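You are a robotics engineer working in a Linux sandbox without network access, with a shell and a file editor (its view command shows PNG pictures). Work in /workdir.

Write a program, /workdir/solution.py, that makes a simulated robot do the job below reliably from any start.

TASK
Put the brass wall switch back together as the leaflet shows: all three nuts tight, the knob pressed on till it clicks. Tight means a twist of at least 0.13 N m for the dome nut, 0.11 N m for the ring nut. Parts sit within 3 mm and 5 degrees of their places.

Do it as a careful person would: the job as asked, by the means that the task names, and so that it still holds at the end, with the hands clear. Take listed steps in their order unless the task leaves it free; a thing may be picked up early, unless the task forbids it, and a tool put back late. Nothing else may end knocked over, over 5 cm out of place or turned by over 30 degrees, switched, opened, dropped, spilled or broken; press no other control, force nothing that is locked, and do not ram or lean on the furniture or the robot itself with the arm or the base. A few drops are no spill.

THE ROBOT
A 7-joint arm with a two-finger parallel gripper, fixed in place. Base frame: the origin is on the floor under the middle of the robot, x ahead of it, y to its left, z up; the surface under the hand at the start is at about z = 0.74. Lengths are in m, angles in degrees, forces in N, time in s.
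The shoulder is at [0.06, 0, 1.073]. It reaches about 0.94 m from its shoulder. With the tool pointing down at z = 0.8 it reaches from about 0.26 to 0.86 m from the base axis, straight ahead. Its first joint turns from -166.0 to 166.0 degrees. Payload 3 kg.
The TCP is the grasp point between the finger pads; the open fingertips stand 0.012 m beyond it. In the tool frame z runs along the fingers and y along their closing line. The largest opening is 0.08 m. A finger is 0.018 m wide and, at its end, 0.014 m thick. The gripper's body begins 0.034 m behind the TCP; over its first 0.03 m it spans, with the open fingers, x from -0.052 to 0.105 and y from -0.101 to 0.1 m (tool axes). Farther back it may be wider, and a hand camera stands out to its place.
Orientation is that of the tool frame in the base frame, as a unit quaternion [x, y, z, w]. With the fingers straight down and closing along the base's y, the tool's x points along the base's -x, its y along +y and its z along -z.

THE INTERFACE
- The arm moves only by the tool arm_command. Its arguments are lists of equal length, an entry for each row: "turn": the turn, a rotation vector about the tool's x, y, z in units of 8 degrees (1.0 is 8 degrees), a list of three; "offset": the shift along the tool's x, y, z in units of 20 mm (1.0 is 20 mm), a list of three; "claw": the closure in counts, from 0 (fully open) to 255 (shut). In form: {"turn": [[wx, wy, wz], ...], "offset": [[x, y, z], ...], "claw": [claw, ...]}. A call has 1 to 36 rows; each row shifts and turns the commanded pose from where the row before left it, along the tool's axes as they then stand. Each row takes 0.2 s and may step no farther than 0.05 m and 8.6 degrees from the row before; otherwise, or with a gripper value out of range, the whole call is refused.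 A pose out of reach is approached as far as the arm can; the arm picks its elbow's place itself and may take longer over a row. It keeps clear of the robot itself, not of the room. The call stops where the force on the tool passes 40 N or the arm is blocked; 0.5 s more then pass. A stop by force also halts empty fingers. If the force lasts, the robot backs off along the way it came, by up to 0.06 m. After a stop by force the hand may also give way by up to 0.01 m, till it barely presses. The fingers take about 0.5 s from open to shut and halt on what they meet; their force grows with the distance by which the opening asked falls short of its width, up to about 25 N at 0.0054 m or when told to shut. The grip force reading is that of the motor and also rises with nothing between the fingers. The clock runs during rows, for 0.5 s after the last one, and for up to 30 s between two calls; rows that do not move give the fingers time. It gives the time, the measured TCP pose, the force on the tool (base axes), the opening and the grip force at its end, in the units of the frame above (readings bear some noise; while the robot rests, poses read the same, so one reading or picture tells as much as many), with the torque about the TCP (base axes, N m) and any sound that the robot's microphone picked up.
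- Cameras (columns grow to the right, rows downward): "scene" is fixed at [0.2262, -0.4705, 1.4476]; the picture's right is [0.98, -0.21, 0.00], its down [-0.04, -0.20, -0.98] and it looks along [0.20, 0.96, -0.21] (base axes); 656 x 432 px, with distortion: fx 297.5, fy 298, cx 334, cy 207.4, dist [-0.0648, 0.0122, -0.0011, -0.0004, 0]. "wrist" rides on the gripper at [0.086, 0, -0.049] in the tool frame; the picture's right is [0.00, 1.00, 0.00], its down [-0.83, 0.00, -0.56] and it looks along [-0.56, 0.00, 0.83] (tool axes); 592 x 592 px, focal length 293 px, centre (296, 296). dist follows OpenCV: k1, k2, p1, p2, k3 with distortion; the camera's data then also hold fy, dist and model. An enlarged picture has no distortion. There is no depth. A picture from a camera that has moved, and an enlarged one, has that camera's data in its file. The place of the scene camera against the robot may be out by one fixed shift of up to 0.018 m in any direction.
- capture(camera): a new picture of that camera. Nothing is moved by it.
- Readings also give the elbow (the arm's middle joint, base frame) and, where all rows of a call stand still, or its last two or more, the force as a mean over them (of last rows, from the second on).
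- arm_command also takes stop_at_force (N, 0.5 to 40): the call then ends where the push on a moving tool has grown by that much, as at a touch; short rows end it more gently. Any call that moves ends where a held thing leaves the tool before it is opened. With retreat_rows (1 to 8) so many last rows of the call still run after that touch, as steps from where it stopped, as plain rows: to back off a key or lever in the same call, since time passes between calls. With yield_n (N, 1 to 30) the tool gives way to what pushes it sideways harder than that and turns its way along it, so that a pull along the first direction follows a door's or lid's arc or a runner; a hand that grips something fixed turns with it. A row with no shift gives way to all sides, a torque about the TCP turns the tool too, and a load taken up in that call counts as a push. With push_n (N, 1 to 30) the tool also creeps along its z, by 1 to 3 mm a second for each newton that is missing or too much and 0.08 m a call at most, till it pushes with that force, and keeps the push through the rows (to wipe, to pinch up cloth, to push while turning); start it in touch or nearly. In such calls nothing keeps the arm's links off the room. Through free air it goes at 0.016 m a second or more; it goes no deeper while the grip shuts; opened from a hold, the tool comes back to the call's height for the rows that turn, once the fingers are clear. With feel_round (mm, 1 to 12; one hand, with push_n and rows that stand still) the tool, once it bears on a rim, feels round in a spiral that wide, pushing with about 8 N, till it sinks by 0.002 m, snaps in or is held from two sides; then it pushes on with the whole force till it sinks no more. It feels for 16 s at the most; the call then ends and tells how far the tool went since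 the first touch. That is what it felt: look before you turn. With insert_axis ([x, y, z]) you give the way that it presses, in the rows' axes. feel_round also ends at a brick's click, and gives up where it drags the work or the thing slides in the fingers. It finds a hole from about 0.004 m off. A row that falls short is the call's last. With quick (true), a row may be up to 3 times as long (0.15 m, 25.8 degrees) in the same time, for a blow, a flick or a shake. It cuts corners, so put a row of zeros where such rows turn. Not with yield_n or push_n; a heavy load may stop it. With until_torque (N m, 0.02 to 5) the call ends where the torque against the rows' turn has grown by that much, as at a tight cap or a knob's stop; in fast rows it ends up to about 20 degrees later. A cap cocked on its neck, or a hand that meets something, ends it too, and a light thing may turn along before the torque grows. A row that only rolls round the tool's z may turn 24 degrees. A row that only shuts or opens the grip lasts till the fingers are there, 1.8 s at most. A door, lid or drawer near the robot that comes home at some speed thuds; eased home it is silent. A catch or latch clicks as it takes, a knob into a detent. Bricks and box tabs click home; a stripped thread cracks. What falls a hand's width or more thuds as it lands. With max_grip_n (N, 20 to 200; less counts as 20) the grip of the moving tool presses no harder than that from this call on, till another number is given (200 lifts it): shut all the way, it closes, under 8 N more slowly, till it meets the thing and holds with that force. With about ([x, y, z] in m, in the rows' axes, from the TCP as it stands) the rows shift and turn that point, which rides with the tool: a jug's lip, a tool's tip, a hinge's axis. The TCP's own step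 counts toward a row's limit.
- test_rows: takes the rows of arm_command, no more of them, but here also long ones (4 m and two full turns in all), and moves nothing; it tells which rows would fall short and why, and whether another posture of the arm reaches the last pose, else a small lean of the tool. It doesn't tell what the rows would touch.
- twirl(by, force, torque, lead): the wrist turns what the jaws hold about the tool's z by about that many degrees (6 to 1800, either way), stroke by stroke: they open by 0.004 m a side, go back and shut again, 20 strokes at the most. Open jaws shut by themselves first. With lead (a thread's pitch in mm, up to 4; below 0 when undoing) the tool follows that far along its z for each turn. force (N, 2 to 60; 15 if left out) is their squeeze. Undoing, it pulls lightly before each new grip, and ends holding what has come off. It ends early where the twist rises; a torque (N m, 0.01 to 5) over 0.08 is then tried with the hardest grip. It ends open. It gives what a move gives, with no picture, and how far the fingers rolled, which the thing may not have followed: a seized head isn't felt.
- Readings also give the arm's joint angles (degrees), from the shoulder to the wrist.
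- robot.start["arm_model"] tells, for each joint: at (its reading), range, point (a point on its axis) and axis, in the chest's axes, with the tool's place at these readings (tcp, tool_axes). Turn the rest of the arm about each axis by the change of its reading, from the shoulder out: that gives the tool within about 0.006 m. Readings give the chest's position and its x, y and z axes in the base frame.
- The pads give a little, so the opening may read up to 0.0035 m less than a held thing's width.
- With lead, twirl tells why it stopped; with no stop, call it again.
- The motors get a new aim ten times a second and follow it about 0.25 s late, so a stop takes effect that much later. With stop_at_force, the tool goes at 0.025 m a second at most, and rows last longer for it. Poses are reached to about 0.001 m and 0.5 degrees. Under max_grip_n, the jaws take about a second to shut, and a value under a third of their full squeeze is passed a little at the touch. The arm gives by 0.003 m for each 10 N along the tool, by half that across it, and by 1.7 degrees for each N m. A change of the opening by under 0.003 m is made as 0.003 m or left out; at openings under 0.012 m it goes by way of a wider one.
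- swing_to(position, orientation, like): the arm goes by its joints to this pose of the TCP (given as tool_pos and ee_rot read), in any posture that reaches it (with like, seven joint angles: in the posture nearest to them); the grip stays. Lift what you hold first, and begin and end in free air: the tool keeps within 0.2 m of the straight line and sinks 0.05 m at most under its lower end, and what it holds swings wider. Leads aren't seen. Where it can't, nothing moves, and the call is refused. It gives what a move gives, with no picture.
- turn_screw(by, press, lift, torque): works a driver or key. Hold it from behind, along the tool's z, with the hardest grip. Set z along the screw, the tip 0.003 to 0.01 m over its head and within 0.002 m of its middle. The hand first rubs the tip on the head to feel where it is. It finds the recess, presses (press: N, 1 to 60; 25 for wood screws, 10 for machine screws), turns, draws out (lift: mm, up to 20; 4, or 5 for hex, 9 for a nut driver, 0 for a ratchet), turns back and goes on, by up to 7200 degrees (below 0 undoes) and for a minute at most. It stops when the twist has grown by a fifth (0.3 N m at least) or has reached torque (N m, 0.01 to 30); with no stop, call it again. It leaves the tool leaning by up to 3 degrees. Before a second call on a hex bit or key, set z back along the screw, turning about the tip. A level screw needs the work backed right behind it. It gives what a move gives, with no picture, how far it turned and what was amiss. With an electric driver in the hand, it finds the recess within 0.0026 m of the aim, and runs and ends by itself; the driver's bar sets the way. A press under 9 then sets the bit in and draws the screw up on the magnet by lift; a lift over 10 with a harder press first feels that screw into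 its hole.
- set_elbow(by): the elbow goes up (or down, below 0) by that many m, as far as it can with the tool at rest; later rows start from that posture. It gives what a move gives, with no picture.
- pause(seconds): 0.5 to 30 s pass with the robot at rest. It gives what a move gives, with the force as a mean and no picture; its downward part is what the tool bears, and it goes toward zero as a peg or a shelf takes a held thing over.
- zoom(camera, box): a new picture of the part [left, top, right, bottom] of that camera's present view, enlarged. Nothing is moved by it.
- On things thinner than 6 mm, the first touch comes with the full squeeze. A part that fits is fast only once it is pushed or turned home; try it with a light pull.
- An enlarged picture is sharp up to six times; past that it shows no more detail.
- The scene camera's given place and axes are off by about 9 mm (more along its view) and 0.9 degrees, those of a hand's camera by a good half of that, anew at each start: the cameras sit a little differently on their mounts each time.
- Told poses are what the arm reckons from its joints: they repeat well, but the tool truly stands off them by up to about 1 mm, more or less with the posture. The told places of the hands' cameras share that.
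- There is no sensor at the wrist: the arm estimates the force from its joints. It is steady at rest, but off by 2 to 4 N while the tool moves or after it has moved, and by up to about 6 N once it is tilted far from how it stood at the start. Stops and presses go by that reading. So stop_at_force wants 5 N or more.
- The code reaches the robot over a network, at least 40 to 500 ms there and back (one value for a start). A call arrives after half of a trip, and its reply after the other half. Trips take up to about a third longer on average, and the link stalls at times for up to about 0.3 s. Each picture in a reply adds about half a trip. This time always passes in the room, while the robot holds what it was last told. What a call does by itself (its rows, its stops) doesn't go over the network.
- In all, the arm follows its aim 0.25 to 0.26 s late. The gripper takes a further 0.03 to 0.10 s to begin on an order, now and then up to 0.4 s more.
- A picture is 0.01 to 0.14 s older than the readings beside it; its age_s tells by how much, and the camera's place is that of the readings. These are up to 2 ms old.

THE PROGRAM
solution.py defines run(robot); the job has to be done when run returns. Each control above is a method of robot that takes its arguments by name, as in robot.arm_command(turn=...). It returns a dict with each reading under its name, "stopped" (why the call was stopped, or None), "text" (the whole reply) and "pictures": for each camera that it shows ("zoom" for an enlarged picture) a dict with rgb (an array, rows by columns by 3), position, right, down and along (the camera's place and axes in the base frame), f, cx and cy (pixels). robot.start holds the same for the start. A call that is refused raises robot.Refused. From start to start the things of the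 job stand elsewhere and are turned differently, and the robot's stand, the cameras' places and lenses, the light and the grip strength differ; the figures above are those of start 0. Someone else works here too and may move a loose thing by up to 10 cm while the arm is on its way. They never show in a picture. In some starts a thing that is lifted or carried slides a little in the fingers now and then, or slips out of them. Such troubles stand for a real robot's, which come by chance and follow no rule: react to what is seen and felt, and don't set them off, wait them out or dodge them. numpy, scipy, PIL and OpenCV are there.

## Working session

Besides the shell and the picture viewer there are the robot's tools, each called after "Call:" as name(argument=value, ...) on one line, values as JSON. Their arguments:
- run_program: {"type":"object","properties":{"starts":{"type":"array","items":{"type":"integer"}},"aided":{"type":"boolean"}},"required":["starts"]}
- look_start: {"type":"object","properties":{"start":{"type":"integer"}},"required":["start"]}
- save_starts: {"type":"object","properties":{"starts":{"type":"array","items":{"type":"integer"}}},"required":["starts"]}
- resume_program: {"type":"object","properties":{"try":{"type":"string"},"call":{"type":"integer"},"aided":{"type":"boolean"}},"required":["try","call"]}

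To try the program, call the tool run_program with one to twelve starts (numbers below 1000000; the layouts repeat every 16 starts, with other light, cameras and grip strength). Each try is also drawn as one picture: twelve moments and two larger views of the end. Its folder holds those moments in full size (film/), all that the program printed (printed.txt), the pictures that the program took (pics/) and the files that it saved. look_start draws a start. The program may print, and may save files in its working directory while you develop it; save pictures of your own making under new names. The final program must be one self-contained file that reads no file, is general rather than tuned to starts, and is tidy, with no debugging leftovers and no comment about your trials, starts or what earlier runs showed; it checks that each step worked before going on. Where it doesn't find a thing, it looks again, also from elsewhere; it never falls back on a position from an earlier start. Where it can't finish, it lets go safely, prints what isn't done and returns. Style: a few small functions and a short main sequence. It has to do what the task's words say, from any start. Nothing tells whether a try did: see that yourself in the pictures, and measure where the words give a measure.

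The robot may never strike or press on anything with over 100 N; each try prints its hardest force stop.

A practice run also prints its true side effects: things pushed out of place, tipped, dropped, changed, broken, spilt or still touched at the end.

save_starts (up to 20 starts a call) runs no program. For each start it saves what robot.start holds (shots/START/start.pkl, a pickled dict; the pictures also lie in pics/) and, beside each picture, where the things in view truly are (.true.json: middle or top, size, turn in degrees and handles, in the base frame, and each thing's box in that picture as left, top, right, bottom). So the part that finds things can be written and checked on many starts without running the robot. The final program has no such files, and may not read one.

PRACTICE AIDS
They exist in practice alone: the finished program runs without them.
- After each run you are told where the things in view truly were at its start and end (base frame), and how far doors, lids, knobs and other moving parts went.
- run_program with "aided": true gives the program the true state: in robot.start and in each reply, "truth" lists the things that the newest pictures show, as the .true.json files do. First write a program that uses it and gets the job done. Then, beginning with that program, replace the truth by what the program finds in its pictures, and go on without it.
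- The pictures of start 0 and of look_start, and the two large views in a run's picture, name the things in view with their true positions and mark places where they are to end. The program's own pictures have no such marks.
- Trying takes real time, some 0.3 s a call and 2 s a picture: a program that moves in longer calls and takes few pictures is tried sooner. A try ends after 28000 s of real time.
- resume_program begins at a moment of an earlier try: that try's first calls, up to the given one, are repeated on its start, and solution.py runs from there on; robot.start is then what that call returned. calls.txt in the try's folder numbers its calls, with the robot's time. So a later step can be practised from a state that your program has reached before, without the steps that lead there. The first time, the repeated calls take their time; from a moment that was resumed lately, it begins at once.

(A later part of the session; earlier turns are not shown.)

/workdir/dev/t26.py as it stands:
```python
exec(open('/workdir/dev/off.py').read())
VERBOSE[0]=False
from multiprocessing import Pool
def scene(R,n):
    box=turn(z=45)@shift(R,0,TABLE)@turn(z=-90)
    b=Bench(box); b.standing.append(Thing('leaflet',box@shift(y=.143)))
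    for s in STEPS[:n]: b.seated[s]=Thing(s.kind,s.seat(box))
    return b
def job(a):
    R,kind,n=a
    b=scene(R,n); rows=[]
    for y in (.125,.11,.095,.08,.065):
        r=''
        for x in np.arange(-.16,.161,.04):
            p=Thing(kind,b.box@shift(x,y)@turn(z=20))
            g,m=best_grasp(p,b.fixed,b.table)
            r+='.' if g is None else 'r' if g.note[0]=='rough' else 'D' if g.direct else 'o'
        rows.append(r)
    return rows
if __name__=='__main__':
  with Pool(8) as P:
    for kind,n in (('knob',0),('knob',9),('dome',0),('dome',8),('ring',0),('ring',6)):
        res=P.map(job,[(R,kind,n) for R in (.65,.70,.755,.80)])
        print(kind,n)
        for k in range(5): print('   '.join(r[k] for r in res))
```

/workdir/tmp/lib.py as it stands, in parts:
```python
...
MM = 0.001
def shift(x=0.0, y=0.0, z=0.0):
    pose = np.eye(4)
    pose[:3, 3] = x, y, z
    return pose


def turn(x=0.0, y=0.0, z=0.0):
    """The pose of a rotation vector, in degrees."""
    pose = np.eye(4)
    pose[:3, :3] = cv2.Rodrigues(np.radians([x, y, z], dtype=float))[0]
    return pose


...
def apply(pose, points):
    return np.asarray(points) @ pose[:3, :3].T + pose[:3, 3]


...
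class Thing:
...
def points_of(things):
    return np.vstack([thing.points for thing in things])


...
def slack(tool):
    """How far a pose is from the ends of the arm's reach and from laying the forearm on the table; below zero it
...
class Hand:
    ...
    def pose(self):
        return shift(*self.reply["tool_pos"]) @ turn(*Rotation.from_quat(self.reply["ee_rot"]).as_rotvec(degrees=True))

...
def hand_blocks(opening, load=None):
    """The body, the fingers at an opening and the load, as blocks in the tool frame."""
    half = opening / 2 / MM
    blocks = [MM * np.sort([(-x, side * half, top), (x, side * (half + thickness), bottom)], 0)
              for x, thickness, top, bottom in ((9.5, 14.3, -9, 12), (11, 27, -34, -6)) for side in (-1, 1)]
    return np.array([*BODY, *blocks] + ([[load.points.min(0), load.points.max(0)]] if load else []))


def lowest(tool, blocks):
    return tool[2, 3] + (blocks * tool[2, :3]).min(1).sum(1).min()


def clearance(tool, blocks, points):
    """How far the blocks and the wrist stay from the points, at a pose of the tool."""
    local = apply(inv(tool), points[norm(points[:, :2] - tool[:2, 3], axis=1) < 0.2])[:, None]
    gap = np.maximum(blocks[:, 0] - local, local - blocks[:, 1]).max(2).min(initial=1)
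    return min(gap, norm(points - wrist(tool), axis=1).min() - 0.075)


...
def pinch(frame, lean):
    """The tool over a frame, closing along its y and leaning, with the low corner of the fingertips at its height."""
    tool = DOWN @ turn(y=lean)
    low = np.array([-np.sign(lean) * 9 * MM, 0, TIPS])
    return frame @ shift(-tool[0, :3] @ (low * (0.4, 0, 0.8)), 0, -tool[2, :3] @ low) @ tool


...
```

```bash
cd /workdir && cat > dev/t28.py <<'E'
exec(open('/workdir/dev/t26.py').read().split("def job")[0])
def rough2(part,highers,spare=6):
    for angle, aside, higher in product(range(0, 360, 15), (0, -0.15, 0.15), highers):
        points = apply(turn(z=-angle), part.points)
        low, (length, width, height) = points.min(0), np.ptp(points, axis=0)
        tips = low[2] + max(height / 2 - 8 * MM, 2 * MM) + higher * height
        frame = turn(z=angle) @ shift(points[:, 0].mean() + aside * length, low[1] + width / 2, tips)
        for lean in range(-40, 49, 3):
            yield inv(part.pose) @ pinch(frame, lean), width+spare*MM,(angle,aside,higher,lean)
def most_room(p,b,highers):
    pts=points_of(b.fixed); best=(-99,None)
    for t,op,note in rough2(p,highers):
        tool=p.pose@t
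        if slack(tool)<=0: continue
        blocks=hand_blocks(op)
        if lowest(tool,blocks)>b.table+.0008:
            c=round(clearance(tool,blocks,pts)/MM,1)
            if c>best[0]: best=(c,note)
    return best
def job(a):
    R,kind,n,x,y=a
    b=scene(R,n); p=Thing(kind,b.box@shift(x,y))
    return a,[most_room(p,b,h) for h in ((0,.25),(.5,))]
if __name__=='__main__':
  with Pool(2) as P:
    for r in P.imap(job,[(R,'knob',9,x,y) for R in (.755,.80) for x,y in ((.062,.092),(0,.08),(-.04,.065),(.04,.07),(0,.11),(.1,.08),(-.08,.1))]):
        print(r,flush=True)
E
time timeout 550 python dev/t28.py
```

```text
((0.755, 'knob', 9, 0.062, 0.092), [(-1.0, (225, -0.15, 0.25, 14)), (-0.4, (225, -0.15, 0.5, 14))])
((0.755, 'knob', 9, 0, 0.08), [(-3.8, (225, 0.15, 0.25, -1)), (-1.8, (225, 0.15, 0.5, -1))])
((0.755, 'knob', 9, -0.04, 0.065), [(-3.7, (45, -0.15, 0.25, 2)), (1.1, (45, 0, 0.5, 2))])
((0.755, 'knob', 9, 0.04, 0.07), [(-0.9, (225, 0.15, 0.25, -4)), (1.1, (225, 0, 0.5, -1))])
((0.755, 'knob', 9, 0, 0.11), [(1.4, (225, 0, 0.25, 20)), (2.9, (225, 0, 0.5, 23))])
((0.755, 'knob', 9, 0.1, 0.08), [(2.7, (60, 0.15, 0.25, -4)), (3.1, (60, 0.15, 0.5, -4))])
((0.755, 'knob', 9, -0.08, 0.1), [(-0.7, (225, 0, 0.25, 17)), (2.2, (225, -0.15, 0.5, 17))])
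((0.8, 'knob', 9, 0.062, 0.092), [(-11.6, (195, -0.15, 0.25, 26)), (-9.9, (225, -0.15, 0.5, 23))])
((0.8, 'knob', 9, 0, 0.08), [(-13.0, (45, -0.15, 0.25, -31)), (-9.1, (225, 0.15, 0.5, 14))])
((0.8, 'knob', 9, -0.04, 0.065), [(-9.6, (45, -0.15, 0.25, -22)), (-9.8, (45, -0.15, 0.5, -19))])
((0.8, 'knob', 9, 0.04, 0.07), [(-11.3, (45, -0.15, 0.25, -22)), (-7.5, (225, 0.15, 0.5, 11))])
((0.8, 'knob', 9, 0, 0.11), [(-5.0, (225, -0.15, 0, 32)), (-4.6, (225, 0.15, 0.5, 26))])
((0.8, 'knob', 9, 0.1, 0.08), [(-6.8, (60, 0.15, 0, -19)), (-7.5, (60, 0.15, 0.5, -19))])
((0.8, 'knob', 9, -0.08, 0.1), [(-7.7, (30, -0.15, 0.25, -31)), (-5.1, (30, 0, 0.5, -31))])
real	0m26.965s
user	0m52.341s
sys	0m0.367s
```

```bash
cd /workdir && cat dev/sum.sh; ls -d tries/046* 2>/dev/null | head -20; for d in $(ls -d tries/046* 2>/dev/null); do for f in $(find $d -name printed.txt | sort); do echo "== $f"; sort $f | uniq -c | cut -c1-130; done; done; md5sum solution.py tmp/final_v1.py; python -c "import ast;ast.parse(open('solution.py').read());print('parses')"; grep -nE "open\(|truth|pickle|imwrite|np\.load|np\.save" solution.py
```

```text
#!/bin/bash
for d in runs/$1_start*; do echo "--- $d grip $(grep ' width ' $d/log.txt | tail -1 | awk '{print $5}')"; grep -E "${2:-SETBACK|SLIP|STOPPED|short|felt|examine|Traceback|Error|tight|nipped|pressed|crack}" $d/log.txt | cut -c1-${3:-130} | sed 's/the twist at the wrist rose to the torque asked for/TW/'; done
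8747fb51482f2846b66318adeae37e50  solution.py
8747fb51482f2846b66318adeae37e50  tmp/final_v1.py
parses
```

```bash
cd /workdir && for d in runs/046_start*; do echo "== $d"; sort $d/printed.txt | uniq -c | cut -c1-130; done
```

```text
== runs/046_start80
      1 Setback: the hand met something on its way to the plate
      1 The switch is together.
== runs/046_start81
      2 Setback: a part slipped out of the fingers
      1 Setback: the fingers closed on 0 mm instead of the rocker
      1 The switch is together.
== runs/046_start82
      3 Setback: a part slipped out of the fingers
      1 Setback: the ring isn't where it was seen
      1 The switch is together.
== runs/046_start83
      2 Setback: a part slipped out of the fingers
      1 Setback: the arm didn't get where it was sent
      1 The switch is together.
== runs/046_start84
      1 Setback: a part slipped out of the fingers
      1 The switch is together.
== runs/046_start85
      1 Not done: knob
      1 Setback: the fingers closed on 0 mm instead of the knob
      8 Setback: there is no way to grasp the knob
== runs/046_start86
      1 Setback: the fingers closed on 0 mm instead of the lamp
      1 The switch is together.
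== runs/046_start87
      1 Setback: a part slipped out of the fingers
      1 Setback: the fingers closed on 0 mm instead of the ring
      1 The switch is together.
== runs/046_start88
      1 Setback: the hand met something on its way to the plate
      1 The switch is together.
== runs/046_start89
      2 Setback: a part slipped out of the fingers
      1 The switch is together.
== runs/046_start90
      1 The switch is together.
== runs/046_start91
      2 Setback: a part slipped out of the fingers
      1 Setback: the fingers closed on 0 mm instead of the ring
      1 The switch is together.
```

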